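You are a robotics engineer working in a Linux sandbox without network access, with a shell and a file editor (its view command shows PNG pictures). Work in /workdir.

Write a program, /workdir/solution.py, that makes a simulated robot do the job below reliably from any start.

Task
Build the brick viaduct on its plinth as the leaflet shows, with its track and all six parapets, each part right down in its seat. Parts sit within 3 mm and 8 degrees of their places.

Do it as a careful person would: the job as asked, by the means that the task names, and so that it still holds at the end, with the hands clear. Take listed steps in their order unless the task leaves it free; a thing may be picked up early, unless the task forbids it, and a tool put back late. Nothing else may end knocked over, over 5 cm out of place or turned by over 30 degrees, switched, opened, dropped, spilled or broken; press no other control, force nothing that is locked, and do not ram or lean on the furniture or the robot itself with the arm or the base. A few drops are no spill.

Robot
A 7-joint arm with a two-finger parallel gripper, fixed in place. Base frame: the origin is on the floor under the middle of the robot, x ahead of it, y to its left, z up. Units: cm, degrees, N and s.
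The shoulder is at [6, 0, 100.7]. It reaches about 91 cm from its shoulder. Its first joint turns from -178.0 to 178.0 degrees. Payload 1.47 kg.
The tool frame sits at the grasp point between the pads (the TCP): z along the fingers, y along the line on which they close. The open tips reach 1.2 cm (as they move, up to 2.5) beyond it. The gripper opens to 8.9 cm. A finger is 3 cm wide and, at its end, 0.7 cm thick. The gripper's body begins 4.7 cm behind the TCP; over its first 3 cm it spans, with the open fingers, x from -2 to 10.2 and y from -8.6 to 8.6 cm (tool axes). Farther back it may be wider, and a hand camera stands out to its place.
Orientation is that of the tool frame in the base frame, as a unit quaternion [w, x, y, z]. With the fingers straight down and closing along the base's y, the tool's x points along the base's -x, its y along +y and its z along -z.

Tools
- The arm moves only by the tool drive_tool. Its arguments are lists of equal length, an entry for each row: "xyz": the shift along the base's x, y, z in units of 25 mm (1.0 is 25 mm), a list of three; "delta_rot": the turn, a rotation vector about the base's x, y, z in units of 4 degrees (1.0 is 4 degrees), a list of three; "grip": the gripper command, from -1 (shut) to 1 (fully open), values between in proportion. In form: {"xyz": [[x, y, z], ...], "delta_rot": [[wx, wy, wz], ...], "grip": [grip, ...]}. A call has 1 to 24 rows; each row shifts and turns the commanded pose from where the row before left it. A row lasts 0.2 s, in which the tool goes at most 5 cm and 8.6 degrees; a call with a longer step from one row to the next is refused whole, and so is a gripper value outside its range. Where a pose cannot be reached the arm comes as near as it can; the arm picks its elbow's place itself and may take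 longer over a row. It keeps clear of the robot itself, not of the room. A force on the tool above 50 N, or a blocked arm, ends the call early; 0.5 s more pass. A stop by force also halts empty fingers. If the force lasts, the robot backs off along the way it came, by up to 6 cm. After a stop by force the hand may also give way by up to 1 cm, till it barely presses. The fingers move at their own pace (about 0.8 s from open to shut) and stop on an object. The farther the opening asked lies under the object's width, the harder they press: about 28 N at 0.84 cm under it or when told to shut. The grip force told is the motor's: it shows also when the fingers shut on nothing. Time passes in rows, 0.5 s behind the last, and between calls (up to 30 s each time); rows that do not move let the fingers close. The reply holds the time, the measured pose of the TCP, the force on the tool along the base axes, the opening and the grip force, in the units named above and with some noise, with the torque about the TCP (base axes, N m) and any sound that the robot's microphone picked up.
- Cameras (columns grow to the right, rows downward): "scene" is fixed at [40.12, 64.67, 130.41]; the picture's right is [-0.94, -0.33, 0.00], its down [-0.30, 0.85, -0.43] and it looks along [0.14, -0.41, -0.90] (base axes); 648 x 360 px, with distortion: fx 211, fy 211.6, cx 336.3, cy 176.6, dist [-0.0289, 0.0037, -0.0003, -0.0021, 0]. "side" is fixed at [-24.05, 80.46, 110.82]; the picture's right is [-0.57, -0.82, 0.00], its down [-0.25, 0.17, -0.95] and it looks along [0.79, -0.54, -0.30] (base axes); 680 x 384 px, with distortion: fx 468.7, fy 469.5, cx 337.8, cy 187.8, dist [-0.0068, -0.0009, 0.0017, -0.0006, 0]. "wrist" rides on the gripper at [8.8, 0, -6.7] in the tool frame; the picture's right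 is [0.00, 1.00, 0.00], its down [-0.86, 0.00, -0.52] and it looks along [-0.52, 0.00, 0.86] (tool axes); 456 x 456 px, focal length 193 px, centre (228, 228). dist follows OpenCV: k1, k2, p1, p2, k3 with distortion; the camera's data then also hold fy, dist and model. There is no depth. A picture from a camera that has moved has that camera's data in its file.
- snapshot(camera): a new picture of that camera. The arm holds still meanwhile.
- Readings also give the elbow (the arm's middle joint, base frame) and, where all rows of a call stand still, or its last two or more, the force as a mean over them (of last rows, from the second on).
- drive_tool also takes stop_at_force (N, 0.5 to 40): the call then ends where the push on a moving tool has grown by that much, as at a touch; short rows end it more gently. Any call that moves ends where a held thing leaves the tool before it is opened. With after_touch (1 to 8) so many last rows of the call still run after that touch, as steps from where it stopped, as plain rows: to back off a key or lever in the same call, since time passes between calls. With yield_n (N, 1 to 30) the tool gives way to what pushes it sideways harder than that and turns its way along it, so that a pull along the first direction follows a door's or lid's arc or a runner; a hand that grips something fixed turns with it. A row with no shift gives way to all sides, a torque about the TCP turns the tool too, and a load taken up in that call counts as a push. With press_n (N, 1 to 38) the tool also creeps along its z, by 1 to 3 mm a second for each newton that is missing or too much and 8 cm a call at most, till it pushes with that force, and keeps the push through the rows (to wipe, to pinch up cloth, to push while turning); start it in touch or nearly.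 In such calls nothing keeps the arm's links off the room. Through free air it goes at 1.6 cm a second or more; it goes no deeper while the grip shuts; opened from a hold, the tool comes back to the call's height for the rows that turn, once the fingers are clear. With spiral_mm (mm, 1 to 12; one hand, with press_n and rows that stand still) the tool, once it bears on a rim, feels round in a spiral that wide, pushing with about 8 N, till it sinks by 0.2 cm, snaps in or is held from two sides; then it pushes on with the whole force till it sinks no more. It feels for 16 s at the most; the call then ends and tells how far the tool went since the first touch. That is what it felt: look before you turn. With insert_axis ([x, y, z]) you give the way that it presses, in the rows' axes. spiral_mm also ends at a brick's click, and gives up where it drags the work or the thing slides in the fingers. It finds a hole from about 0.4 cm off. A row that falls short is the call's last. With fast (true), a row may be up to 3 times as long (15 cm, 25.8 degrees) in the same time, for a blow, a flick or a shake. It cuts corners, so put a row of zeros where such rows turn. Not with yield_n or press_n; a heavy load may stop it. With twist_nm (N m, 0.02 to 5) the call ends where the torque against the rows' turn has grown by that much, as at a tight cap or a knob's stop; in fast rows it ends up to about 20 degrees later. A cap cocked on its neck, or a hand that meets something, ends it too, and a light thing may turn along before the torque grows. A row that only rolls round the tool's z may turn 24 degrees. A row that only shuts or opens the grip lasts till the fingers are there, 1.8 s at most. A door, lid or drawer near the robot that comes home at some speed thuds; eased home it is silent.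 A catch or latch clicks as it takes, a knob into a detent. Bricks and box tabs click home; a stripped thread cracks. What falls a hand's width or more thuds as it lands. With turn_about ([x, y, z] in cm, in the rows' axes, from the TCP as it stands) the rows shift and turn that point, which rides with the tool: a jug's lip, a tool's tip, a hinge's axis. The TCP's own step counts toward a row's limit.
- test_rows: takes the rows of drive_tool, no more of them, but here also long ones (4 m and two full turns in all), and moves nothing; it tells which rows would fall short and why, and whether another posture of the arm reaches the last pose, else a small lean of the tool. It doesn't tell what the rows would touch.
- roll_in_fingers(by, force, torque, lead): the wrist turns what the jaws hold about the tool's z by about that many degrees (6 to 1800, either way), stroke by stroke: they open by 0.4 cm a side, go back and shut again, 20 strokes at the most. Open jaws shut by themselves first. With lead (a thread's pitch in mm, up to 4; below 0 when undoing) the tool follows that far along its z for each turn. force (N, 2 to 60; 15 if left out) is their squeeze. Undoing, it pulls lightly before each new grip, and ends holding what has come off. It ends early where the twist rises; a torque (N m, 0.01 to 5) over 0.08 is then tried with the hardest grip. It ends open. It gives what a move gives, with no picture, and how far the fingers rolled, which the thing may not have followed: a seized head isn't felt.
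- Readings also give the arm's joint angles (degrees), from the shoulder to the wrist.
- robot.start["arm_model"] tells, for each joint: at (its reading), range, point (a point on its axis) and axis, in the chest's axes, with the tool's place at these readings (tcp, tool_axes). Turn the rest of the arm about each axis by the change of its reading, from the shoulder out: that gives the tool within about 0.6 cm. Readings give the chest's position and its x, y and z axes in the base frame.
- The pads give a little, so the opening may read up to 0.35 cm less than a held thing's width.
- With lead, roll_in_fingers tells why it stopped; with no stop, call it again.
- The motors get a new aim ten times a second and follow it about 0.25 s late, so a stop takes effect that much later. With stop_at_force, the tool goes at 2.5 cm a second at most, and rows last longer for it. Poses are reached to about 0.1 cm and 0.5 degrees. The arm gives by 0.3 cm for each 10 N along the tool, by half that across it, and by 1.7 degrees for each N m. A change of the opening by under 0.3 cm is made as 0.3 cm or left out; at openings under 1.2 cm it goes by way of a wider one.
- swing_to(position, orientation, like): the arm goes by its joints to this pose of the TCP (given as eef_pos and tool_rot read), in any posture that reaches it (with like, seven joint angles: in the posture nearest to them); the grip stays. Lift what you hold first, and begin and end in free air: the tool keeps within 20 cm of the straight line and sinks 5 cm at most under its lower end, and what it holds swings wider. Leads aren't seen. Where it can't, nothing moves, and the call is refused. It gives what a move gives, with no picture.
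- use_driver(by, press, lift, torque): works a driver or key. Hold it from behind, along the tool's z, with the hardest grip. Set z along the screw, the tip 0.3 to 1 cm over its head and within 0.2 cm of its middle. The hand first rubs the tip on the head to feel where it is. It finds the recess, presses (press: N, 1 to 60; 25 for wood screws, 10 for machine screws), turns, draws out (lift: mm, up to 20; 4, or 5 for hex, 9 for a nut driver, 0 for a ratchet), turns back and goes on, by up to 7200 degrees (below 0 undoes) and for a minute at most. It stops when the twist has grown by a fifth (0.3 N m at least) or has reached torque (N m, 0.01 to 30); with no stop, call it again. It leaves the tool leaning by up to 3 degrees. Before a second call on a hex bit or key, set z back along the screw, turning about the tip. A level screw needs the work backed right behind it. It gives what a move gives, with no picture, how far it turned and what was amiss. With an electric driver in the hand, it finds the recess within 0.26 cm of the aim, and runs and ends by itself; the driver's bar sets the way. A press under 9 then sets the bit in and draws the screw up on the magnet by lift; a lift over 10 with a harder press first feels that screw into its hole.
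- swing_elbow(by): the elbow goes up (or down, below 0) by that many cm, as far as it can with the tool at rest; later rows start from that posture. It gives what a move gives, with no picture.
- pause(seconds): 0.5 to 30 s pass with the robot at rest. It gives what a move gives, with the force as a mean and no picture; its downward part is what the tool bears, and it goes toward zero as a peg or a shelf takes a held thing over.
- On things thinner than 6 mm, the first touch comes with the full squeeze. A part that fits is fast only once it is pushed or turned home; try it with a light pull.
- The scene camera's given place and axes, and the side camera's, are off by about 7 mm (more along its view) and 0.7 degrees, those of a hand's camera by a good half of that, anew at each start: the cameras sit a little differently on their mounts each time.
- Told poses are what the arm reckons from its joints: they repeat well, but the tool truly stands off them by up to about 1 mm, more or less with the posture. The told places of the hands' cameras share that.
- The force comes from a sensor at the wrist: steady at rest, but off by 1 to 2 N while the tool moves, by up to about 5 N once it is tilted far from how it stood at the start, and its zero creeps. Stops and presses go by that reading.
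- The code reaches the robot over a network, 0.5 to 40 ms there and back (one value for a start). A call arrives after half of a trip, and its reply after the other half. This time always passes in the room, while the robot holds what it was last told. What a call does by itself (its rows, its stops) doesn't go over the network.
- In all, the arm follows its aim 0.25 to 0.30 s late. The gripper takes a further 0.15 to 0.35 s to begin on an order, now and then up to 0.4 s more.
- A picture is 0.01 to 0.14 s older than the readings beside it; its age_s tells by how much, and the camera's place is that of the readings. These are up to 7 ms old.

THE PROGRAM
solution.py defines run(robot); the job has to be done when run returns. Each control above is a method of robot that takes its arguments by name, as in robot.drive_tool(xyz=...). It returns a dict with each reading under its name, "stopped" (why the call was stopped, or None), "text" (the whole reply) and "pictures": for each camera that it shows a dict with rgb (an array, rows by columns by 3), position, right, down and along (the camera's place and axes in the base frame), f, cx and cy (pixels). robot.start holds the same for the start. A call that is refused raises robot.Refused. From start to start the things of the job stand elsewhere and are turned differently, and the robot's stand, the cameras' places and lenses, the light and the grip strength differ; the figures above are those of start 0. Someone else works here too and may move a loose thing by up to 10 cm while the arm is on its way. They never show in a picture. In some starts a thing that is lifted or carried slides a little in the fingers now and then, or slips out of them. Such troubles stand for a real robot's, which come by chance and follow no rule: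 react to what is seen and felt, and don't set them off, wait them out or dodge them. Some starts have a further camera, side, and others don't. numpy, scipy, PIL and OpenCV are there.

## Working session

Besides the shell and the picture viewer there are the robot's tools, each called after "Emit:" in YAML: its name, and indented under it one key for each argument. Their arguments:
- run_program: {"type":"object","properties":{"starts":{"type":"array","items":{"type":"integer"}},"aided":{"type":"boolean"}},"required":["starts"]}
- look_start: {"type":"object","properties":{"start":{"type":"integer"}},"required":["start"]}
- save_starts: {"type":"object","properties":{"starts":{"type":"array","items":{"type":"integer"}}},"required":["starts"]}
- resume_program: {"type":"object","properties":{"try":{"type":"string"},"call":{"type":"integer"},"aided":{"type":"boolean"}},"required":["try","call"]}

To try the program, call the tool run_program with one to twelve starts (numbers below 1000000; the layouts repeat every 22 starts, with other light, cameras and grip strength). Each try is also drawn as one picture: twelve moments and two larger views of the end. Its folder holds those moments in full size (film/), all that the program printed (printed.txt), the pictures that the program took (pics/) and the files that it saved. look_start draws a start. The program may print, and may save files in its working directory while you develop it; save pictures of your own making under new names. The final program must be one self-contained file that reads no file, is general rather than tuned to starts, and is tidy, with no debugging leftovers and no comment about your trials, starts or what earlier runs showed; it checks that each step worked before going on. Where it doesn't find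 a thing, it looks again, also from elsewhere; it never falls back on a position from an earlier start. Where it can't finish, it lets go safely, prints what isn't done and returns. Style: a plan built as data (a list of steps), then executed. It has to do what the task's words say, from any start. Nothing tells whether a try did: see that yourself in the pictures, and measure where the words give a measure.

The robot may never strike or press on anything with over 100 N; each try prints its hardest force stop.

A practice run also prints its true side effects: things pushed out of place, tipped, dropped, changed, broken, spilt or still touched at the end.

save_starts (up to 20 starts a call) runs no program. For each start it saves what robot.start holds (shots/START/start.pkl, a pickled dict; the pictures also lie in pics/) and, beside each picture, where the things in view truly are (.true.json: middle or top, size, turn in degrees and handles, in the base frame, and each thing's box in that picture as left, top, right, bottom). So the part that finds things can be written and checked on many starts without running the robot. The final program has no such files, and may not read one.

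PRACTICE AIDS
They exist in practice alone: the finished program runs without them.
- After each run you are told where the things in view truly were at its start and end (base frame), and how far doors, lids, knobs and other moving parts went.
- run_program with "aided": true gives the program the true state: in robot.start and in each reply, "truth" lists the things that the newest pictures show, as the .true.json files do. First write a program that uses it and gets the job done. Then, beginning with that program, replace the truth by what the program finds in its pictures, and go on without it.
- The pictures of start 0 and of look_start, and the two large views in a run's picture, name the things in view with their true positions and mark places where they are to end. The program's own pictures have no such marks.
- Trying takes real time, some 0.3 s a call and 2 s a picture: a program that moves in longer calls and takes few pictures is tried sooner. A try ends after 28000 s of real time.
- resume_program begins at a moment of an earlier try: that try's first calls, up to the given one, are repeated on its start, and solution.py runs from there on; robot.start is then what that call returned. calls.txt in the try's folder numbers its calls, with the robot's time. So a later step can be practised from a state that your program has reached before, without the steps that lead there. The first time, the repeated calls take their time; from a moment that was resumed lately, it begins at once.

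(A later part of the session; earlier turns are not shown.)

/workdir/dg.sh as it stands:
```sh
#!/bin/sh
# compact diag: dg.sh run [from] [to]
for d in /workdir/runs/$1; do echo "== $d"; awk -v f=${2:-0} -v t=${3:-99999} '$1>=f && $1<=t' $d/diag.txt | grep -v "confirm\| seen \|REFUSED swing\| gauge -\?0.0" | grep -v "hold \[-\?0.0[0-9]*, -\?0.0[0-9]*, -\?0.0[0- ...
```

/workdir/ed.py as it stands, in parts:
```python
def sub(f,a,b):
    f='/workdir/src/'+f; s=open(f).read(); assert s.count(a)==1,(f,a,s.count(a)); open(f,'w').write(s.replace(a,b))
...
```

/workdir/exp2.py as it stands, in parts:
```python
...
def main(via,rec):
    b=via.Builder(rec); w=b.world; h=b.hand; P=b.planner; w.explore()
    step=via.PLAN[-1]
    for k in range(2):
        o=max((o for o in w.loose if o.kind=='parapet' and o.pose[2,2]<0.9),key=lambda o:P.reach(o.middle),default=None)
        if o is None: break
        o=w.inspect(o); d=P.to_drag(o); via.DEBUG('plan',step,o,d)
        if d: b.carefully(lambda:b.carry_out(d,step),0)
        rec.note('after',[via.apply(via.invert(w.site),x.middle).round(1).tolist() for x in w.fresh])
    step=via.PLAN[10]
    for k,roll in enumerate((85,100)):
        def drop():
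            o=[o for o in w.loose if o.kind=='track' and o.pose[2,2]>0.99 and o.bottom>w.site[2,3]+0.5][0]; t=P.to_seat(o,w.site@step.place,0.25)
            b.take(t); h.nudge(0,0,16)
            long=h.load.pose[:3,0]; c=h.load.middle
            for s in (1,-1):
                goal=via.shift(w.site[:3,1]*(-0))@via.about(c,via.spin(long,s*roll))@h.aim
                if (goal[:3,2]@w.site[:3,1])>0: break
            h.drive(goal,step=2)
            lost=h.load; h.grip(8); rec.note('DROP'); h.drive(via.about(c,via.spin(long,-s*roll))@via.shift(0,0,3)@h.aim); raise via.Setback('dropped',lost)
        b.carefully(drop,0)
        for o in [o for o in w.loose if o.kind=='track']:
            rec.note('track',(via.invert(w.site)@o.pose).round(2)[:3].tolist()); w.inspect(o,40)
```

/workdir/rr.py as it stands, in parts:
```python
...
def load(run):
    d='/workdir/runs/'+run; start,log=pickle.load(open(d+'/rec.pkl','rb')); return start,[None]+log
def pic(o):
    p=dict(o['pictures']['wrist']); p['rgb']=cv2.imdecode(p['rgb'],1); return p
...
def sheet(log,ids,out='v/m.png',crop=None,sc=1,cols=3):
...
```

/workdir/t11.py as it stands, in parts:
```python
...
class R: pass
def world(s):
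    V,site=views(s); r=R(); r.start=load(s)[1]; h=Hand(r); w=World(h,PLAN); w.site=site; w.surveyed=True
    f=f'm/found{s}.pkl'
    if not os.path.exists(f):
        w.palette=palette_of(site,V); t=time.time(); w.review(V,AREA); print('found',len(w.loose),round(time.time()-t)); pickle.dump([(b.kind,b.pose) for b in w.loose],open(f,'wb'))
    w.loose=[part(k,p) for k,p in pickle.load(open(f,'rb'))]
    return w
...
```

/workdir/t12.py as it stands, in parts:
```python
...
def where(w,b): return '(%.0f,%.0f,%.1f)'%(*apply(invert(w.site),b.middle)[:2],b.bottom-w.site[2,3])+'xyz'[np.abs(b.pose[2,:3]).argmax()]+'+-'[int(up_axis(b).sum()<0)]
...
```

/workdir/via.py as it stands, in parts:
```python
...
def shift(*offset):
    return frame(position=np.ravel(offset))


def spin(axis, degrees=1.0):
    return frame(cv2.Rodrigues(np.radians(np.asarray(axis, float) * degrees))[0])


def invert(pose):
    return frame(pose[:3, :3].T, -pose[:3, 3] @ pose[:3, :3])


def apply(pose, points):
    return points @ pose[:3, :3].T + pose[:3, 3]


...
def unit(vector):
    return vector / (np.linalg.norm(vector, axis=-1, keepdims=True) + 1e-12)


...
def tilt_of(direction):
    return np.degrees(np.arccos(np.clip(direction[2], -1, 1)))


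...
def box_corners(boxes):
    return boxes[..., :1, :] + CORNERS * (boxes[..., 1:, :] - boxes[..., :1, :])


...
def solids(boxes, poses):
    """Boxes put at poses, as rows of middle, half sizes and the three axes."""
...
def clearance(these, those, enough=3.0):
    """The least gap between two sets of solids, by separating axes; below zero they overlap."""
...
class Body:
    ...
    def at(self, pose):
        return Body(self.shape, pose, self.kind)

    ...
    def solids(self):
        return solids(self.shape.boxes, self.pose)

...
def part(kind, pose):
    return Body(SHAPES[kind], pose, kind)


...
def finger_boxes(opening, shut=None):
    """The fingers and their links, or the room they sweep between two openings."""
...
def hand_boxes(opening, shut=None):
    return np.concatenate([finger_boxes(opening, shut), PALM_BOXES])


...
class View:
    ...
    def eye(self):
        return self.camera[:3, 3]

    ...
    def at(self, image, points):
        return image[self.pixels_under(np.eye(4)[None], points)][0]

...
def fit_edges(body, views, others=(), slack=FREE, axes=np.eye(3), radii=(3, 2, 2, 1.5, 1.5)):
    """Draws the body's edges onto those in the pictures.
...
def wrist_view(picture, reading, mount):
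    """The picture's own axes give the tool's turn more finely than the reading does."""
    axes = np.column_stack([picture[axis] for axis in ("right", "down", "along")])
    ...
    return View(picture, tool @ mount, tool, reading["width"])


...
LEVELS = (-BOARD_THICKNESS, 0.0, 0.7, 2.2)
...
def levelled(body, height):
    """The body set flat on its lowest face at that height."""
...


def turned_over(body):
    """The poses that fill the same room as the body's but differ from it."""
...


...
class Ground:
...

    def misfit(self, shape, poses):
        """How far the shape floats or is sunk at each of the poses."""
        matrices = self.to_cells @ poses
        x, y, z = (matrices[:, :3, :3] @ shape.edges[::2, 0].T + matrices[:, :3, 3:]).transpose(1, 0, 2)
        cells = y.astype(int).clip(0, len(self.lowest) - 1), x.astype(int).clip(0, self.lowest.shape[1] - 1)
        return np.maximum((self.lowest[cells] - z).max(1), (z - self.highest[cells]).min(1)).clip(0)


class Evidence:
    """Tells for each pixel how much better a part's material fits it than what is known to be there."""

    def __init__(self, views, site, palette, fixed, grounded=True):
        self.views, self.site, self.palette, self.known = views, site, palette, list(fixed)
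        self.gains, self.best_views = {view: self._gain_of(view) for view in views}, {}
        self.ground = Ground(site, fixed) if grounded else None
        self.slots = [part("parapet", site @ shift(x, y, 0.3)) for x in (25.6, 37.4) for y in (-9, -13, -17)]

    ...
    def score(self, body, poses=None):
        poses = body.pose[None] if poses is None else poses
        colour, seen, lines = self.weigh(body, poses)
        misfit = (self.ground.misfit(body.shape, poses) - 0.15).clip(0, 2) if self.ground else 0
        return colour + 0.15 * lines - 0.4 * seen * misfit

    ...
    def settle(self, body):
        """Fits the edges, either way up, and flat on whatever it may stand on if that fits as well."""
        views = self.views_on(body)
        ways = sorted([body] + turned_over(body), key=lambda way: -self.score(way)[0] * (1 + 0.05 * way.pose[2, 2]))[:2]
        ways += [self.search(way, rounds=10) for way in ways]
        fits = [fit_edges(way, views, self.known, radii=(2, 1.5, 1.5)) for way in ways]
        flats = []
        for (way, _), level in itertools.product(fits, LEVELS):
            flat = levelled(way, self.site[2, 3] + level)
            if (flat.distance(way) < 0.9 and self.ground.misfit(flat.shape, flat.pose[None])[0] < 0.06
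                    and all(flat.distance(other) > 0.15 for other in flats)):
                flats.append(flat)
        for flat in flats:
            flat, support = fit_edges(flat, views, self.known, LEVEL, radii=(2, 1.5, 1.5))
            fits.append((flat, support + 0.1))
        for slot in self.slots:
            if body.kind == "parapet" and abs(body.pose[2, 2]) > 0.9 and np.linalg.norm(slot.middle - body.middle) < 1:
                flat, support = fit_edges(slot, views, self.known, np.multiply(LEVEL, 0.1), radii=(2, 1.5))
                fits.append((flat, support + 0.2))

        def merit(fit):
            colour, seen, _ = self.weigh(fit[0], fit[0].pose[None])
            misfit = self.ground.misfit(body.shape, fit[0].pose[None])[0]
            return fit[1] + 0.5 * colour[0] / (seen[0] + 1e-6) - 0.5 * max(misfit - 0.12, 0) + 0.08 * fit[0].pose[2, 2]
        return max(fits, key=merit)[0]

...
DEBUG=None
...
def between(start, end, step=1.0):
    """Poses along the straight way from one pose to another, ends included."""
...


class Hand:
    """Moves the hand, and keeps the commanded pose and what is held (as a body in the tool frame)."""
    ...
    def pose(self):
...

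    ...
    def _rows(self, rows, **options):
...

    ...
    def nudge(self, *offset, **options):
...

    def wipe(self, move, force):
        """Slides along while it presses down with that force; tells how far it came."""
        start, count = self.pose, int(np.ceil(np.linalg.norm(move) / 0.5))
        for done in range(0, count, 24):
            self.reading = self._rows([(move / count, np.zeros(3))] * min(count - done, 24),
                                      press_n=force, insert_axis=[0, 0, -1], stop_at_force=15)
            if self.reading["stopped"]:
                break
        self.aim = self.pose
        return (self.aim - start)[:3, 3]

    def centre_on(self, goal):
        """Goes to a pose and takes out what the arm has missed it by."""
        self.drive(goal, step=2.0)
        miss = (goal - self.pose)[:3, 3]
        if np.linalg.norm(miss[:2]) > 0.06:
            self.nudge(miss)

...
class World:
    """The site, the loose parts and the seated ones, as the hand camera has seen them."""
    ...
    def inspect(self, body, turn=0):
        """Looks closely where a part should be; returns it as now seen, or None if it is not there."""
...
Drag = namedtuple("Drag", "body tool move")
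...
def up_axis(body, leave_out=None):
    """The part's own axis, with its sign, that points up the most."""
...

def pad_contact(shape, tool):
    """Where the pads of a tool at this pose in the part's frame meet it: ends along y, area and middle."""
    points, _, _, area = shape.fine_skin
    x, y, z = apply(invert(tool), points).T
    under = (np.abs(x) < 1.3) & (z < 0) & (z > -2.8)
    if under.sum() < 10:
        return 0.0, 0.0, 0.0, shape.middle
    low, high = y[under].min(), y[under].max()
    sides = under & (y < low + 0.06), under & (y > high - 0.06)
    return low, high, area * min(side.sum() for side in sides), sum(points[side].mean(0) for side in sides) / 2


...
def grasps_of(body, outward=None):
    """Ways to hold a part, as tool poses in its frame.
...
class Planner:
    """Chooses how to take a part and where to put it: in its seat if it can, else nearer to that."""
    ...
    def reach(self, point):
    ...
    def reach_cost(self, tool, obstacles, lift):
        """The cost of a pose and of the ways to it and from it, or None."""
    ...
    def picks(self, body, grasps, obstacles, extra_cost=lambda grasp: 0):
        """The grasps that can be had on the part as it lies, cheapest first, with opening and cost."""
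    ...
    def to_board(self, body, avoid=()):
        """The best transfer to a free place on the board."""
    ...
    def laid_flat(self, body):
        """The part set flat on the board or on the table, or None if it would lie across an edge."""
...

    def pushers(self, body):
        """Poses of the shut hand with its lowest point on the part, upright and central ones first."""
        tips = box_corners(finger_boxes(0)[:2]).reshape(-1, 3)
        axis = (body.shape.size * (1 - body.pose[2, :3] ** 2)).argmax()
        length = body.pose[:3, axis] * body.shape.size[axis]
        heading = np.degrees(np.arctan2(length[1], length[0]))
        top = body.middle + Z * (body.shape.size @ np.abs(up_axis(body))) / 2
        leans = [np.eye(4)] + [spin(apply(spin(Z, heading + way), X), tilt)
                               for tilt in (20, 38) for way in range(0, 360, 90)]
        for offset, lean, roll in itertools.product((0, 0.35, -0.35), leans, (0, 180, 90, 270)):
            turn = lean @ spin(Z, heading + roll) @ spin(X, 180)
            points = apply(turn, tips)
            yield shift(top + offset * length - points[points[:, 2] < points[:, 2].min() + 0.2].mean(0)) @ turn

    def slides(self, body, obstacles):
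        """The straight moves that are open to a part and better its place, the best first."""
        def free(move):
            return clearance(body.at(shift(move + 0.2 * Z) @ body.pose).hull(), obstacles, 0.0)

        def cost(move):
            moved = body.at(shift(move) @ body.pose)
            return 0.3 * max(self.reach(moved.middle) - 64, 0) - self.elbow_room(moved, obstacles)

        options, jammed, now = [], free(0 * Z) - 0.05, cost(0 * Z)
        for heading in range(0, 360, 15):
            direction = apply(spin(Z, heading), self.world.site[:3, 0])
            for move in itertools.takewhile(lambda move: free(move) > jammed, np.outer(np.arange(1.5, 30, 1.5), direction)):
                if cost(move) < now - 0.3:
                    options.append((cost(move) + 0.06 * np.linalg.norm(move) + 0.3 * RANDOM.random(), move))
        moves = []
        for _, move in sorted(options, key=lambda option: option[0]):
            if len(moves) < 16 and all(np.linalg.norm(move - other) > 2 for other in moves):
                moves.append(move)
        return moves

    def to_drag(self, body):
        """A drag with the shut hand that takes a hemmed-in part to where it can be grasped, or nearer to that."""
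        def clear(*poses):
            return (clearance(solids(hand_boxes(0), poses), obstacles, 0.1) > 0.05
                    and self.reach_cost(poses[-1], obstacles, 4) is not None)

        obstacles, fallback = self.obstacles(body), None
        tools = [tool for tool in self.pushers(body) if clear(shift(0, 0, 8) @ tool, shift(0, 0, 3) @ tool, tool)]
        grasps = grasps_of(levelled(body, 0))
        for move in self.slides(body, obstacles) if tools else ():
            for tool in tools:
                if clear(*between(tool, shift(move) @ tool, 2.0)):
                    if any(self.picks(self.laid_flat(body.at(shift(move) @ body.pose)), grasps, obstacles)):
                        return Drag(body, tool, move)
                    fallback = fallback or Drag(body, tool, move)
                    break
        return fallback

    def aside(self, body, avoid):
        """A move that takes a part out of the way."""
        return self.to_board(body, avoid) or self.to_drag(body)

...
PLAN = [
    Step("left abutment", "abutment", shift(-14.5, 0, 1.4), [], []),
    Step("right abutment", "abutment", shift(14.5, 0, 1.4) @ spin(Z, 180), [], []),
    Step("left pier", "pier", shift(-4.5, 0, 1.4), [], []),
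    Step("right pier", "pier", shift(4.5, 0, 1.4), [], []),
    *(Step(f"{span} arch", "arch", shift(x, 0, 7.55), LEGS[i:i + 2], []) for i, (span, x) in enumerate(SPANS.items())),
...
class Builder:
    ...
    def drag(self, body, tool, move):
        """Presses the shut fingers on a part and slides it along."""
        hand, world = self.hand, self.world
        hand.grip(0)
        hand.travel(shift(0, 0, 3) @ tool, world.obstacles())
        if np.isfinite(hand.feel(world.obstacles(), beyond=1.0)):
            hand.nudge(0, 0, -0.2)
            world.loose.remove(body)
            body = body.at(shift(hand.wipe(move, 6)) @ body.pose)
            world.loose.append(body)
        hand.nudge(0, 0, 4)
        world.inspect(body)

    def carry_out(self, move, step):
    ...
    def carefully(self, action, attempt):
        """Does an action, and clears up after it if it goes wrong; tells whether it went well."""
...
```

View /workdir/v/m.png

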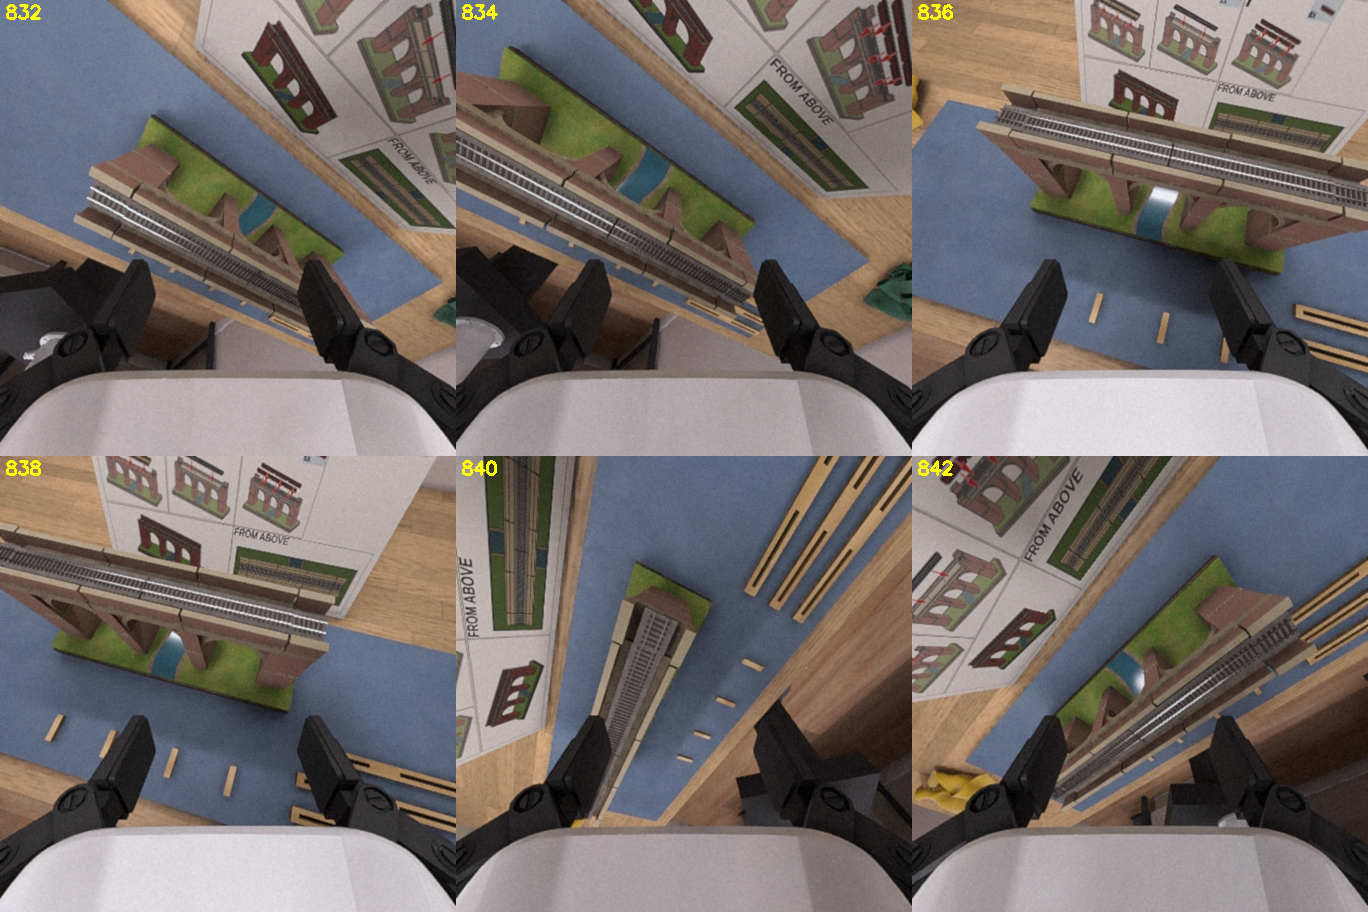

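```bash
cd /workdir && python - <<'E'
s=open('exp2.py').read()
s=s[:s.index("    step=via.PLAN[10]")]+'''    step=via.PLAN[10]
    def cur(): return min((o for o in w.loose if o.kind=='track'),key=lambda o:o.bottom)
    def note(o): rec.note('track up',(via.invert(w.site)@o.pose).round(2)[2,:3].tolist())
    def move(o,lie):
        if lie:
            n=via.turned_over(o)[0]; w.loose.remove(o); w.loose.append(n); o=n
        t=P.to_board(o); via.DEBUG('plan',step,o,t); b.carry_out(t,step); note(cur())
    b.carefully(lambda:move(cur(),True),0)
    b.carefully(lambda:move(cur(),True),0)
    for turn in (40,130,200): w.inspect(cur(),turn); note(cur())
    for k in range(3):
        if cur().pose[2,2]<0.9: b.carefully(lambda:move(cur(),False),0)
    for turn in (40,130): w.inspect(cur(),turn); note(cur())
'''
open('exp2.py','w').write(s)
E
```

```text
(no output)
```

Emit:
run_program:
  starts: [19,12,4,13]
  aided: true

```text
start 19: the program ran to its end; ended at 144 s after 67 calls; force stops 0; side effects: none; picture: runs/019_start19/film.png
truly, at the start (base frame, cm): viaduct abutment middle [29.4, 57.8, 81.6], turned -103.0 degrees; viaduct pier middle [15.4, 51.8, 79.4], turned -26.0 degrees; viaduct track middle [42.4, 26.9, 76.3], turned -45.0 degrees; viaduct abutment middle [42.1, 58.6, 81.6], turned 55.0 degrees; viaduct pier middle [39.4, 50.7, 80.6], turned 135.0 degrees; viaduct track middle [54.4, 14.8, 76.3], turned -45.0 degrees; viaduct arch middle [82.0, 18.4, 77.6], turned -45.0 degrees; deck slab middle [21.9, 49.5, 75.8], turned 45.0 degrees; parapet wall middle [89.6, -3.1, 74.9], turned 99.0 degrees; parapet wall middle [73.8, -6.6, 76.4], turned -45.0 degrees; viaduct arch middle [89.5, 7.5, 77.6], turned 90.0 degrees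; deck slab middle [27.9, 43.5, 75.8], turned 45.0 degrees; parapet wall middle [68.3, 4.5, 76.4], turned -45.0 degrees; parapet wall middle [76.7, -3.8, 76.4], turned -45.0 degrees; viaduct arch middle [74.2, 12.9, 77.6], turned 5.0 degrees; deck slab middle [34.4, 36.6, 75.8], turned 70.0 degrees
truly, at the end (base frame, cm): viaduct abutment middle [29.4, 57.8, 81.6], turned -103.0 degrees; viaduct pier middle [15.4, 51.8, 79.4], turned -26.0 degrees; viaduct track middle [42.4, 26.9, 76.3], turned -45.0 degrees; viaduct abutment middle [42.1, 58.6, 81.6], turned 55.0 degrees; viaduct pier middle [39.4, 50.7, 80.6], turned 135.0 degrees; viaduct track middle [54.4, 14.8, 76.3], turned -45.0 degrees; viaduct arch middle [82.0, 18.4, 77.6], turned -45.0 degrees; deck slab middle [21.9, 49.5, 75.8], turned 45.0 degrees; parapet wall middle [89.8, -3.4, 74.9], turned 97.0 degrees; parapet wall middle [73.8, -6.6, 76.4], turned -45.0 degrees; viaduct arch middle [89.5, 7.5, 77.6], turned 90.0 degrees; deck slab middle [27.9, 43.5, 75.8], turned 45.0 degrees; parapet wall middle [68.3, 4.5, 76.4], turned -45.0 degrees; parapet wall middle [76.7, -3.8, 76.4], turned -45.0 degrees; viaduct arch middle [74.2, 12.9, 77.6], turned 5.0 degrees; deck slab middle [34.4, 36.6, 75.8], turned 70.0 degrees
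the hand fell short
Traceback (most recent call last):
  File "/workdir/devrun.py", line 66, in run
    try: (main(via,rec) if main else via.run(rec))
          ~~~~^^^^^^^^^
  File "/workdir/exp2.py", line 9, in main
    o=w.inspect(o); d=P.to_drag(o); via.DEBUG('plan',step,o,d)
                      ~~~~~~~~~^^^
  File "/workdir/runs/019_start19/via_used.py", line 1564, in to_drag
    tools = [tool for tool in self.pushers(body) if clear(shift(0, 0, 8) @ tool, shift(0, 0, 3) @ tool, tool)]
                              ~~~~~~~~~~~~^^^^^^
  File "/workdir/runs/019_start19/via_used.py", line 1525, in pushers
    axis = (body.shape.size * (1 - body.pose[2, :3] ** 2)).argmax()
            ^^^^^^^^^^
AttributeError: 'NoneType' object has no attribute 'shape'

calls 67 sim 144 real 142 cpu 32

start 12: the program ran to its end; ended at 294 s after 171 calls; force stops 0; side effects: none; picture: runs/019_start12/film.png
truly, at the start (base frame, cm): viaduct abutment middle [39.0, 37.9, 81.6], turned -54.0 degrees; viaduct pier middle [32.5, 44.7, 80.6], turned -137.0 degrees; viaduct track middle [38.9, 16.3, 76.3], turned -45.0 degrees; viaduct abutment middle [38.9, 47.4, 81.6], turned -45.0 degrees; viaduct pier middle [45.5, 43.2, 80.6], turned -140.0 degrees; viaduct track middle [50.9, 4.2, 76.3], turned -45.0 degrees; viaduct arch middle [78.5, 7.8, 77.6], turned -45.0 degrees; deck slab middle [28.8, 50.7, 75.8], turned -139.0 degrees; parapet wall middle [61.9, -8.9, 76.4], turned -45.0 degrees; parapet wall middle [70.3, -17.3, 76.4], turned -45.0 degrees; viaduct arch middle [84.2, -2.2, 77.6], turned 130.0 degrees; deck slab middle [24.4, 32.9, 75.8], turned 45.0 degrees; parapet wall middle [64.8, -6.1, 76.4], turned -45.0 degrees; parapet wall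 middle [84.0, -14.5, 74.3], turned 64.0 degrees; viaduct arch middle [71.5, 3.2, 77.6], turned 106.0 degrees; deck slab middle [30.4, 26.9, 75.8], turned 45.0 degrees
truly, at the end (base frame, cm): viaduct abutment middle [39.0, 37.9, 81.6], turned -54.0 degrees; viaduct pier middle [32.5, 44.7, 80.6], turned -137.0 degrees; viaduct track middle [57.7, 6.0, 75.6], turned 135.0 degrees; viaduct abutment middle [38.9, 47.4, 81.6], turned -45.0 degrees; viaduct pier middle [45.5, 43.2, 80.6], turned -140.0 degrees; viaduct track middle [50.9, 4.2, 76.3], turned -45.0 degrees; viaduct arch middle [78.5, 7.8, 77.6], turned -45.0 degrees; deck slab middle [28.8, 50.7, 75.8], turned -139.0 degrees; parapet wall middle [61.9, -8.9, 76.4], turned -45.0 degrees; parapet wall middle [70.3, -17.3, 76.4], turned -45.0 degrees; viaduct arch middle [84.2, -2.2, 77.6], turned 130.0 degrees; deck slab middle [24.4, 32.9, 75.8], turned 45.0 degrees; parapet wall middle [64.8, -6.1, 76.4], turned -45.0 degrees; parapet wall middle [88.0, -16.5, 74.3], turned 64.0 degrees; viaduct arch middle [71.5, 3.2, 77.6], turned 106.0 degrees; deck slab middle [30.4, 26.9, 75.8], turned 45.0 degrees
a track is not where it was
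calls 171 sim 294 real 274 cpu 44

start 4: the program ran to its end; ended at 319 s after 180 calls; force stops 0; side effects: none; picture: runs/019_start4/film.png
truly, at the start (base frame, cm): viaduct abutment middle [23.5, 50.9, 81.6], turned 43.0 degrees; viaduct pier middle [37.5, 46.5, 80.6], turned -46.0 degrees; viaduct track middle [35.4, 19.8, 76.3], turned -45.0 degrees; viaduct abutment middle [33.5, 39.1, 81.6], turned -83.0 degrees; viaduct pier middle [31.6, 48.0, 80.6], turned -63.0 degrees; viaduct track middle [47.4, 7.8, 76.3], turned -45.0 degrees; viaduct arch middle [75.0, 11.3, 77.6], turned -45.0 degrees; deck slab middle [11.9, 46.7, 75.4], turned 41.0 degrees; parapet wall middle [58.4, -5.4, 76.4], turned -45.0 degrees; parapet wall middle [80.7, -10.8, 74.8], turned 42.0 degrees; viaduct arch middle [85.6, -0.7, 77.0], turned -25.0 degrees; deck slab middle [17.9, 39.2, 75.8], turned -32.0 degrees; parapet wall middle [61.2, -2.5, 76.4], turned -45.0 degrees; parapet wall middle [72.3, -21.0, 74.3], turned 177.0 degrees; viaduct arch middle [73.2, 1.1, 77.6], turned -45.0 degrees; deck slab middle [26.9, 30.4, 75.8], turned 45.0 degrees
truly, at the end (base frame, cm): viaduct abutment middle [23.5, 50.9, 81.6], turned 43.0 degrees; viaduct pier middle [37.5, 46.5, 80.6], turned -46.0 degrees; viaduct track middle [52.0, 11.7, 75.6], turned -45.0 degrees; viaduct abutment middle [33.5, 39.1, 81.6], turned -83.0 degrees; viaduct pier middle [31.6, 48.0, 80.6], turned -63.0 degrees; viaduct track middle [47.4, 7.8, 76.3], turned -45.0 degrees; viaduct arch middle [75.0, 11.3, 77.6], turned -45.0 degrees; deck slab middle [11.8, 46.9, 75.0], turned 45.0 degrees; parapet wall middle [58.4, -5.4, 76.4], turned -45.0 degrees; parapet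 wall middle [80.7, -10.8, 74.8], turned 42.0 degrees; viaduct arch middle [85.6, -0.7, 77.0], turned -25.0 degrees; deck slab middle [17.9, 39.2, 75.8], turned -32.0 degrees; parapet wall middle [61.2, -2.5, 76.4], turned -45.0 degrees; parapet wall middle [73.2, -24.9, 74.3], turned 177.0 degrees; viaduct arch middle [73.2, 1.1, 77.6], turned -45.0 degrees; deck slab middle [26.9, 30.4, 75.8], turned 45.0 degrees
a track is not where it was
calls 180 sim 319 real 290 cpu 49

start 13: the program ran to its end; ended at 324 s after 179 calls; force stops 0; side effects: none; picture: runs/019_start13/film.png
truly, at the start (base frame, cm): viaduct abutment middle [24.0, 49.6, 81.6], turned -135.0 degrees; viaduct pier middle [17.3, 47.6, 80.6], turned -95.0 degrees; viaduct track middle [35.4, 19.8, 76.3], turned -45.0 degrees; viaduct abutment middle [37.8, 45.5, 81.6], turned 44.0 degrees; viaduct pier middle [31.7, 40.7, 80.6], turned 121.0 degrees; viaduct track middle [47.4, 7.8, 76.3], turned -45.0 degrees; viaduct arch middle [75.0, 11.3, 77.6], turned -45.0 degrees; deck slab middle [10.0, 42.6, 75.8], turned 130.0 degrees; parapet wall middle [58.4, -5.4, 76.4], turned -45.0 degrees; parapet wall middle [66.8, -13.7, 76.4], turned -45.0 degrees; viaduct arch middle [84.4, -1.7, 77.6], turned 37.0 degrees; deck slab middle [20.9, 36.4, 75.8], turned 45.0 degrees; parapet wall middle [74.9, 0.5, 76.0], turned -54.0 degrees; parapet wall middle [75.9, -15.5, 75.1], turned 123.0 degrees; viaduct arch middle [67.5, 6.4, 77.6], turned 59.0 degrees; deck slab middle [26.9, 30.4, 75.8], turned 45.0 degrees
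truly, at the end (base frame, cm): viaduct abutment middle [24.0, 49.6, 81.6], turned -135.0 degrees; viaduct pier middle [17.3, 47.6, 80.6], turned -95.0 degrees; viaduct track middle [51.9, 11.7, 75.6], turned -45.0 degrees; viaduct abutment middle [37.8, 45.5, 81.6], turned 44.0 degrees; viaduct pier middle [31.7, 40.7, 80.6], turned 121.0 degrees; viaduct track middle [47.4, 7.8, 76.3], turned -45.0 degrees; viaduct arch middle [75.0, 11.3, 77.6], turned -45.0 degrees; deck slab middle [10.0, 42.6, 75.8], turned 130.0 degrees; parapet wall middle [58.4, -5.4, 76.4], turned -45.0 degrees; viaduct arch middle [84.4, -1.7, 77.6], turned 37.0 degrees; deck slab middle [20.9, 36.4, 75.8], turned 45.0 degrees; parapet wall middle [74.9, 0.5, 76.0], turned -54.0 degrees; parapet wall middle [76.0, -16.7, 75.0], turned 116.0 degrees; viaduct arch middle [67.5, 6.4, 77.6], turned 59.0 degrees; deck slab middle [26.9, 30.4, 75.8], turned 45.0 degrees; parapet wall middle [64.1, 0.3, 76.4], turned -45.0 degrees
a track is not where it was
calls 179 sim 324 real 296 cpu 40
```

```bash
cd /workdir && ./dg.sh '019*'; python rr.py 019_start19 52-62 | cut -c1-200; python - <<'E'
from rr import *
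s,log=load('019_start19')
for i in range(50,66):
    if log[i][0]=='drive_tool' and 'press_n' in log[i][1]: print(i,log[i][2]['text'][:600])
E
```

```text
== /workdir/runs/019_start12
 47 114 P par(45.0,-5.43,-0.91 y108 t90) drag [4.3,1.2] t38
 63 141 after [[49.3,-4.0,-0.9]]
 69 149 P par(49.3,-3.98,-0.91 y109 t90) None
 69 149 after [[49.3,-4.0,-0.9]]
 69 149 P tra(-8.4,-15.50,1.10 y0 t180) tra(12.00,-9.50,6.73 y-180 t90) cost 5.7 w2.5 o4.3 t20>70 sq1
 81 167 hold [0.02,-0.02,0.2] [-0.1,0.3,-0.3] [0.92,0.71,0.96,0.77,0.8] e[-0.0,-0.02,-0.21] t0
 88 180 stand tra(12.0,-9.51,6.73 y-31 t90) -0.0
 98 192 track up [1.0,0.0,0.0]
 98 192 P tra(11.9,-9.45,6.73 y-14 t90) tra(12.00,-9.50,0.40 y0 t0) cost 8.0 w2.5 o4.3 t46>44 sq1
 102 198 sight [-0.09,0.05,0.0] 0.22 e[-0.16,0.06,0.06] t89
 102 198 !! a track is not where it was
 118 219 track up [1.0,0.0,0.02]
 124 227 track up [1.0,0.0,0.02]
 130 234 track up [1.0,0.0,0.0]
 130 234 P tra(11.9,-9.52,6.73 y-23 t90) tra(12.00,-9.50,0.40 y-180 t0) cost 8.0 w2.5 o4.3 t46>44 sq1
 150 268 stand tra(12.0,-9.44,0.45 y180 t0) 0.05
 159 278 track up [0.0,0.0,1.0]
 165 286 track up [-0.0,-0.0,1.0]
 171 294 track up [0.0,0.0,1.0]
== /workdir/runs/019_start13
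 44 104 P par(45.1,-11.86,-0.13 y168 t88) drag [4.3,1.2] t20
 58 127 after []
 64 136 P par(45.5,-11.93,-0.20 y168 t83) drag [3.9,-2.2] t20
 78 159 after []
 78 159 P tra(-8.4,-15.53,1.10 y0 t180) tra(15.00,-9.50,6.73 y-60 t90) cost 6.0 w2.5 o4.3 t32>58 sq1
 95 184 hold [0.08,0.01,0.16] [-0.0,-1.1,0.0] [0.83,0.55,0.66,0.72,0.89,0.88] e[-0.06,0.15,0.03] t90
 98 189 stand tra(15.0,-9.47,6.69 y-20 t90) -0.04
 108 208 track up [1.0,-0.0,-0.0]
 108 208 P tra(15.1,-9.64,6.73 y-77 t90) tra(9.00,-9.50,0.40 y-0 t0) cost 8.7 w2.5 o4.3 t58>32 sq1
 112 215 sight [0.02,0.09,-0.0] 0.34 e[-0.06,0.12,0.09] t90
 112 215 !! a track is not where it was
 127 242 track up [1.0,0.0,-0.0]
 133 249 track up [1.0,0.0,-0.0]
 139 256 track up [1.0,-0.0,-0.0]
 139 256 P tra(15.1,-9.63,6.73 y-84 t90) tra(9.00,-9.50,0.40 y180 t0) cost 8.5 w2.5 o4.3 t46>44 sq1
 157 287 stand tra(9.0,-9.52,0.38 y-0 t0) -0.01
 167 302 track up [0.0,-0.0,1.0]
 173 317 track up [0.0,-0.0,1.0]
 179 324 track up [0.0,0.0,1.0]
== /workdir/runs/019_start19
 47 110 P par(46.0,-3.07,-0.94 y144 t76) drag [3.8,-6.5] t38
 54 125 !! the hand fell short
 56 129 after [[46.1,-3.1,-0.9]]
 67 144 Traceback (most recent call last):
== /workdir/runs/019_start4
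 44 114 P par(46.4,-18.27,-0.91 y42 t90) drag [2.1,-2.1] t0
 58 140 after [[48.5,-20.1,-0.9]]
 64 151 P par(48.4,-20.10,-0.91 y42 t90) drag [1.4,-0.4] t20
 78 173 after [[49.8,-20.4,-0.9]]
 78 173 P tra(-8.4,-15.50,1.10 y0 t180) tra(15.00,-9.50,6.73 y150 t90) cost 5.8 w2.5 o4.3 t20>70 sq1
 90 190 hold [0.16,-0.0,0.26] [-0.0,0.6,-0.2] [0.85,0.53,0.9,0.68,0.68] e[0.11,0.05,-0.27] t0
 94 197 hold [-0.12,-0.0,-0.01] [-0.0,-0.4,-0.1] [0.93,0.81,0.88,0.67,0.73] e[0.27,-0.01,0.02] t89
 97 202 stand tra(15.0,-9.46,6.75 y-136 t90) 0.01
 107 213 track up [1.0,-0.0,-0.0]
 107 213 P tra(14.8,-9.46,6.73 y150 t90) tra(9.00,-9.50,0.40 y0 t0) cost 8.2 w2.5 o4.3 t46>44 sq1
 111 219 sight [-0.08,0.07,-0.0] 0.23 e[-0.11,0.0,0.04] t90
 111 219 !! a track is not where it was
 127 239 track up [1.0,0.0,0.0]
 133 247 track up [1.0,0.0,-0.0]
 139 254 track up [1.0,0.0,-0.0]
 139 254 P tra(14.7,-9.42,6.73 y-100 t90) tra(9.00,-9.50,0.40 y0 t0) cost 8.3 w2.5 o4.3 t46>44 sq1
 158 282 stand tra(9.0,-9.47,0.32 y-0 t0) -0.08
 168 298 track up [-0.0,-0.0,1.0]
 174 312 track up [-0.0,0.0,1.0]
 180 319 track up [0.0,-0.0,1.0]
52 drive d[0.0, 0.0, -0.2] n1 g0.00  t120 [88.98, -3.12, 77.59] w 0.0 22.4 F [-0.8, 0.0, 2.8]  
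53 drive d[-1.94, -7.24, 0.0] n16 g0.00 15 t124 [87.3, -9.93, 76.21] w 0.0 23.0 F [0.5, 4.5, 7.7]  
54 drive d[0.0, 0.0, 4.0] n1 g0.00  t125 [86.94, -10.27, 79.17] w 0.0 22.6 F [0.7, -0.3, -0.1]  
55 drive d[0.0, 0.0, 0.0] n1 g1.20  t127 [87.07, -10.31, 79.41] w 1.19 0.2 F [0.6, -0.1, -0.8]  
56 drive d[-2.43, -0.4, 3.15] n4 g1.20  t129 [84.61, -10.71, 82.55] w 1.19 0.1 F [0.4, -0.4, -0.5]  
57 drive d[0.0, 0.0, 0.0] n1 g8.89  t131 [84.61, -10.72, 82.57] w 8.87 0.0 F [0.7, -0.3, -0.5]  
58 drive d[0.0, 0.0, 3.52] n2 g8.89  t132 [84.65, -10.73, 86.09] w 8.87 0.1 F [0.8, -0.1, -0.3]  
59 swing  t135 [75.21, -4.34, 85.86] w 8.87 0.1 F [0.6, -0.2, -0.4]  
60 drive d[0.0, 0.0, -4.0] n2 g8.89  t136 [75.28, -4.36, 81.89] w 8.87 0.0 F [0.3, -0.2, 0.3]  
61 snapshot
62 drive d[0.0, 0.0, 2.74] n1 g8.89  t137 [75.21, -4.31, 84.47] w 8.87 0.1 F [0.6, -0.1, -0.7]  

53 t: 123.8
eef_pos: [87.3, -9.93, 76.21]
tool_rot: [0.214, 0.609, 0.72, 0.254]
wrist_force: [0.5, 4.5, 7.7]
ft_torque: [0.08, 0.02, 0.05]
width: 0.0
grip_force: 23.0
joint angles: [-13.0, 69.8, 9.5, 57.6, 16.9, 17.1, -126.8]
elbow: [34.7, -5.7, 106.0]
joints allow a turn about the tool's z of: [320.0, -80.0]
chest position: [-0.03, 0.01, 100.69]
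chest axes: [[1.0, 0.0, 0.0002], [0.0, 1.0, -0.0001], [-0.0002, 0.0001, 1.0]]
```

```bash
cd /workdir && grep "par(4[56]" runs/019_start19/diag.txt | head; python - <<'E'
import pickle,numpy as np
from via import *
st,plans,rev=pickle.load(open('runs/019_start19/states.pkl','rb'))
p=plans[47]; l=invert(p['site'])@p['body'][1]; print(l.round(2)); b=part('parapet',l); print(apply(l,box_corners(b.shape.hull)).round(2))
from rr import *
s,log=load('019_start19'); sheet(log,rev[47]['views'],crop=(128,80,328,280),sc=2)
E
```

```text
  38   74    confirm par(46.05,-16.28,-0.35 y64 t0) [0.4, 0.61, 59.94] 
  38   74    confirm par(46.02,-3.24,-0.32 y144 t85) [0.8, 0.58, 67.69] e[0.01,0.08,-0.01] t95
  47  110 seen par(46.05,-16.28,-0.35 y64 t0) 0.56 0.58 1.3
  47  110    confirm par(46.09,-3.07,-0.94 y144 t76) [0.88, 0.61, 43.45] e[0.07,0.25,-0.63] t95
  47  110 PLAN near right parapet par(46.09,-3.07,-0.94 y144 t76) drag [3.8, -6.5] t38
  67  144 seen par(46.05,-16.28,-0.35 y64 t0) 0.44 0.61 1.6
  67  144    confirm par(46.34,-3.41,-0.36 y142 t90) [0.83, 0.57, 42.53] e[-0.03,-0.02,-0.05] t95
[[-8.000e-01 -2.000e-02  6.000e-01  4.558e+01]
 [ 5.800e-01 -2.900e-01  7.600e-01 -3.720e+00]
 [ 1.600e-01  9.600e-01  2.500e-01 -1.150e+00]
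 [ 0.000e+00  0.000e+00  0.000e+00  1.000e+00]]
[[ 4.911e+01 -6.160e+00 -2.140e+00]
 [ 5.012e+01 -4.860e+00 -1.720e+00]
 [ 4.910e+01 -6.330e+00 -1.580e+00]
 [ 5.011e+01 -5.030e+00 -1.160e+00]
 [ 4.207e+01 -1.100e+00 -7.200e-01]
 [ 4.309e+01  1.900e-01 -3.000e-01]
 [ 4.206e+01 -1.270e+00 -1.700e-01]
 [ 4.307e+01  2.000e-02  2.500e-01]]
```

View /workdir/v/m.png

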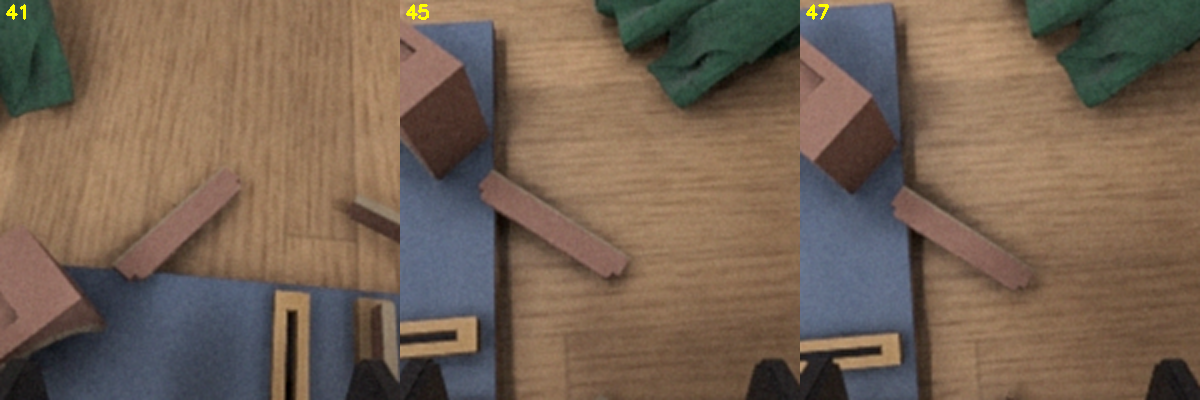

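```bash
cd /workdir && python - <<'E'
from ed import *
between('e_find.py','    def misfit(self, shape, poses):','class Evidence:','''    def depth(self, shape, poses):
        """How far the shape is sunk at each of the poses; below zero it floats."""
        matrices = self.to_cells @ poses
        x, y, z = (matrices[:, :3, :3] @ shape.edges[::2, 0].T + matrices[:, :3, 3:]).transpose(1, 0, 2)
        cells = y.astype(int).clip(0, len(self.lowest) - 1), x.astype(int).clip(0, self.lowest.shape[1] - 1)
        return (self.lowest[cells] - z).max(1).clip(0) - (z - self.highest[cells]).min(1).clip(0)

    def misfit(self, body):
        return abs(self.depth(body.shape, body.pose[None])[0])

    def rested(self, body, eye):
        """The body moved along the line of sight from the eye till it rests on the ground."""
        ray = eye - body.middle
        return body.at(shift(ray / ray[2] * self.depth(body.shape, body.pose[None])[0]) @ body.pose)


''')
sub('e_find.py','(self.ground.misfit(body.shape, poses) - 0.15)','(np.abs(self.ground.depth(body.shape, poses)) - 0.15)')
sub('e_find.py','self.ground.misfit(flat.shape, flat.pose[None])[0] < 0.06','self.ground.misfit(flat) < 0.06')
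sub('e_find.py','''            misfit = self.ground.misfit(body.shape, fit[0].pose[None])[0]
''','''            misfit = self.ground.misfit(fit[0])
''')
sub('e_find.py','''        flats = []
        for (way, _), level in itertools.product(fits, LEVELS):''','''        eye = np.mean([view.eye for view in views], 0)
        fits += [fit_edges(self.ground.rested(way, eye), views, self.known, (1, 1, 0.01, 1, 1, 15), radii=(2, 1.5))
                 for way, _ in fits if 0.15 < self.ground.misfit(way) < 2]
        flats = []
        for (way, _), level in itertools.product(fits, LEVELS):''')
between('h_plan.py','    def pushers(self, body):','    def slides(','''    def pushers(self, point, length):
        """Poses of the shut hand with its lowest spot at the point, square to a length; upright ones first."""
        tips = box_corners(finger_boxes(0)[:2]).reshape(-1, 3)
        heading = np.degrees(np.arctan2(length[1], length[0]))
        leans = [np.eye(4)] + [spin(apply(spin(Z, heading + way), X), tilt)
                               for tilt in (20, 38) for way in range(0, 360, 90)]
        for lean, roll in itertools.product(leans, (0, 180, 90, 270)):
            turn = lean @ spin(Z, heading + roll) @ spin(X, 180)
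            points = apply(turn, tips)
            yield shift(point - points[points[:, 2] < points[:, 2].min() + 0.2].mean(0)) @ turn

    def can_push(self, obstacles, *poses):
        return (clearance(solids(hand_boxes(0), poses), obstacles, 0.1) > 0.05
                and self.reach_cost(poses[-1], obstacles, 4) is not None)

''')
between('h_plan.py','    def to_drag(self, body):','    def aside(','''    def to_shove(self, body):
        """A push from behind the upper end of a part that leans lengthwise, to make it drop flat."""
        length = length_of(body)
        if abs(unit(length)[2]) < 0.07:
            return None
        length *= -np.sign(length[2])
        ahead, obstacles = unit(length * (1, 1, 0)), self.world.obstacles()
        corners = apply(body.pose, box_corners(body.shape.hull))
        end = corners[(corners - body.middle) @ length < 0]
        for back in (1.5, 2.3):
            for tool in self.pushers(np.r_[end[:, :2].mean(0), end[:, 2].min() + 0.35] - back * ahead, length):
                move = (back + 2) * ahead
                if (self.can_push(obstacles, shift(0, 0, 8) @ tool, shift(0, 0, 3) @ tool, tool)
                        and self.can_push(self.obstacles(body), *between(tool, shift(move) @ tool, 2.0))):
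                    return Drag(body, tool, move)
        return None

    def to_drag(self, body):
        """A drag with the shut hand that takes a hemmed-in part to where it can be grasped, or nearer to that."""
        if shove := self.to_shove(body):
            return shove
        obstacles, length, fallback = self.obstacles(body), length_of(body), None
        top = body.middle + Z * (body.shape.size @ np.abs(up_axis(body))) / 2
        tools = [tool for offset in (0, 0.35, -0.35) for tool in self.pushers(top + offset * length, length)
                 if self.can_push(obstacles, shift(0, 0, 8) @ tool, shift(0, 0, 3) @ tool, tool)]
        grasps = grasps_of(levelled(body, 0))
        for move in self.slides(body, obstacles) if tools else ():
            for tool in tools:
                if self.can_push(obstacles, *between(tool, shift(move) @ tool, 2.0)):
                    if any(self.picks(self.laid_flat(body.at(shift(move) @ body.pose)), grasps, obstacles)):
                        return Drag(body, tool, move)
                    fallback = fallback or Drag(body, tool, move)
                    break
        return fallback

''')
sub('h_plan.py','''def pad_contact(''','''def length_of(body):
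    """The part's longest side as it lies, as a vector."""
    axis = (body.shape.size * (1 - body.pose[2, :3] ** 2)).argmax()
    return body.pose[:3, axis] * body.shape.size[axis]


def pad_contact(''')
between('f_arm.py','    def wipe(self','    def centre_on','''    def wipe(self, move, force):
        """Slides along while it presses down with that force, and lifts off; tells how far it came."""
        start, count = self.pose, int(np.ceil(np.linalg.norm(move) / 0.5))
        for done in range(0, count, 24):
            if self._rows([(move / count, np.zeros(3))] * min(count - done, 24),
                          press_n=force, insert_axis=[0, 0, -1], stop_at_force=15)["stopped"]:
                break
        self.reading = self._rows([(2.5 * Z, np.zeros(3))] * 2)
        self.aim = self.pose
        return (self.aim - start)[:3, 3] * (1, 1, 0)

''')
sub('i_build.py','''            world.loose.append(body)
        hand.nudge(0, 0, 4)
        world.inspect(body)
''','''            world.loose.append(body)
        world.inspect(body)
''')
s=open('exp2.py').read()
s=s[:s.index("    step=via.PLAN[-1]")]+'''    step=via.PLAN[-1]
    for k in range(3):
        o=max((o for o in w.loose if o.kind=='parapet' and o.pose[2,2]<0.9),key=lambda o:P.reach(o.middle),default=None)
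        if o is None: break
        o=w.inspect(o)
        if not o: rec.note('lost'); continue
        d=P.to_drag(o); via.DEBUG('plan',step,o,d)
        if not d: break
        b.carefully(lambda:b.carry_out(d,step),0)
    step=via.PLAN[10]
    def cur(): return min((o for o in w.loose if o.kind=='track'),key=lambda o:o.bottom)
    def note(o): rec.note('track up',(via.invert(w.site)@o.pose).round(2)[2,:3].tolist())
    def move(o):
        t=P.to_board(o); via.DEBUG('plan',step,o,t); b.carry_out(t,step); note(cur())
    real=via.turns_to_upright; via.turns_to_upright=lambda k,x,y,z: real(k,x,y,-z)
    for k in range(3):
        if cur().pose[2,2]>-0.9 and k<2: b.carefully(lambda:move(cur()),0)
    via.turns_to_upright=real; rec.note('OVER')
    for turn in (40,130,200): w.inspect(cur(),turn); note(cur())
    for k in range(3):
        if cur().pose[2,2]<0.9: b.carefully(lambda:move(cur()),0)
    for turn in (40,): w.inspect(cur(),turn); note(cur())
'''
open('exp2.py','w').write(s)
E
sh mk.sh; grep -n "misfit" via.py; cat > q6.py <<'E'
import pickle,sys
from t12 import *
import rr
def review(run,call):
    st,plans,rev=pickle.load(open(f'runs/{run}/states.pkl','rb')); start,log=rr.load(run); s=rev[call]
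    r=R(); r.start=st; w=World(Hand(r),PLAN); w.site,w.mount,w.palette=s['site'],s['mount'],s['palette']; w.surveyed=True
    w.loose=[part(k,p) for k,p in s['loose']]; w.seated={n:part(k,p) for n,(k,p) in s['seated'].items()}
    V=[]
    for i in s['views']:
        j=i-1
        while isinstance(log[j][2],str) or log[j][0]=='snapshot': j-=1
        V.append(wrist_view(rr.pic(log[i][2]),log[j][2],w.mount))
    sus=s['suspect'] and next((b for b in w.loose if np.allclose(b.pose,s['suspect'][1])),None)
    return w,V,s['area'],sus
if __name__=='__main__':
    w,V,a,sus=review(sys.argv[1],int(sys.argv[2])); w.review(V,a,sus)
    b=min(w.loose,key=lambda b:np.linalg.norm(b.middle-sus.middle)); print(where(w,b),apply(invert(w.site),b.middle),tilt_of(b.pose[:3,2]))
    d=Planner(w).to_drag(b); print(d and (apply(invert(w.site),d.tool[:3,3]),d.move@w.site[:3,:3],tilt_of(-d.tool[:3,2])))
    w.loose=[b]; d=Planner(w).to_drag(b); print(d and (apply(invert(w.site),d.tool[:3,3]),d.move@w.site[:3,:3],tilt_of(-d.tool[:3,2])))
E
python q6.py 019_start19 47
```

```text
635:    def misfit(self, body):
724:        misfit = (np.abs(self.ground.depth(body.shape, poses)) - 0.15).clip(0, 2) if self.ground else 0
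725:        return colour + 0.15 * lines - 0.4 * seen * misfit
785:                 for way, _ in fits if 0.15 < self.ground.misfit(way) < 2]
789:            if (flat.distance(way) < 0.9 and self.ground.misfit(flat) < 0.06
802:            misfit = self.ground.misfit(fit[0])
803:            return fit[1] + 0.5 * colour[0] / (seen[0] + 1e-6) - 0.5 * max(misfit - 0.12, 0) + 0.08 * fit[0].pose[2, 2]
(46,-3,-1.2)y+ [46.0048683  -3.34977612 -0.12984593] 74.95220449733685
(array([43.02001837, -2.31379652,  3.03482551]), array([ 3.89711432e+00, -2.25000000e+00,  1.20772582e-07]), np.float64(38.00000000000003))
(array([41.06185635, -0.23266764,  3.24803202]), array([ 2.85678419e+00, -2.02207421e+00, -5.14103728e-07]), np.float64(38.00000000000001))
```

```bash
cd /workdir && sed -i "s/^    step=via.PLAN\[-1\]/    step=via.PLAN[-1]; o=max((o for o in w.loose if o.kind=='arch'),key=lambda o:P.reach(o.middle)); t=P.to_board(o); t and b.carefully(lambda:b.carry_out(t,step),0)/" exp2.py && head -8 exp2.py
```

```text
"""drag practice and turned-over tracks"""
import numpy as np
def main(via,rec):
    b=via.Builder(rec); w=b.world; h=b.hand; P=b.planner; w.explore()
    step=via.PLAN[-1]; o=max((o for o in w.loose if o.kind=='arch'),key=lambda o:P.reach(o.middle)); t=P.to_board(o); t and b.carefully(lambda:b.carry_out(t,step),0)
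    for k in range(3):
        o=max((o for o in w.loose if o.kind=='parapet' and o.pose[2,2]<0.9),key=lambda o:P.reach(o.middle),default=None)
        if o is None: break
```

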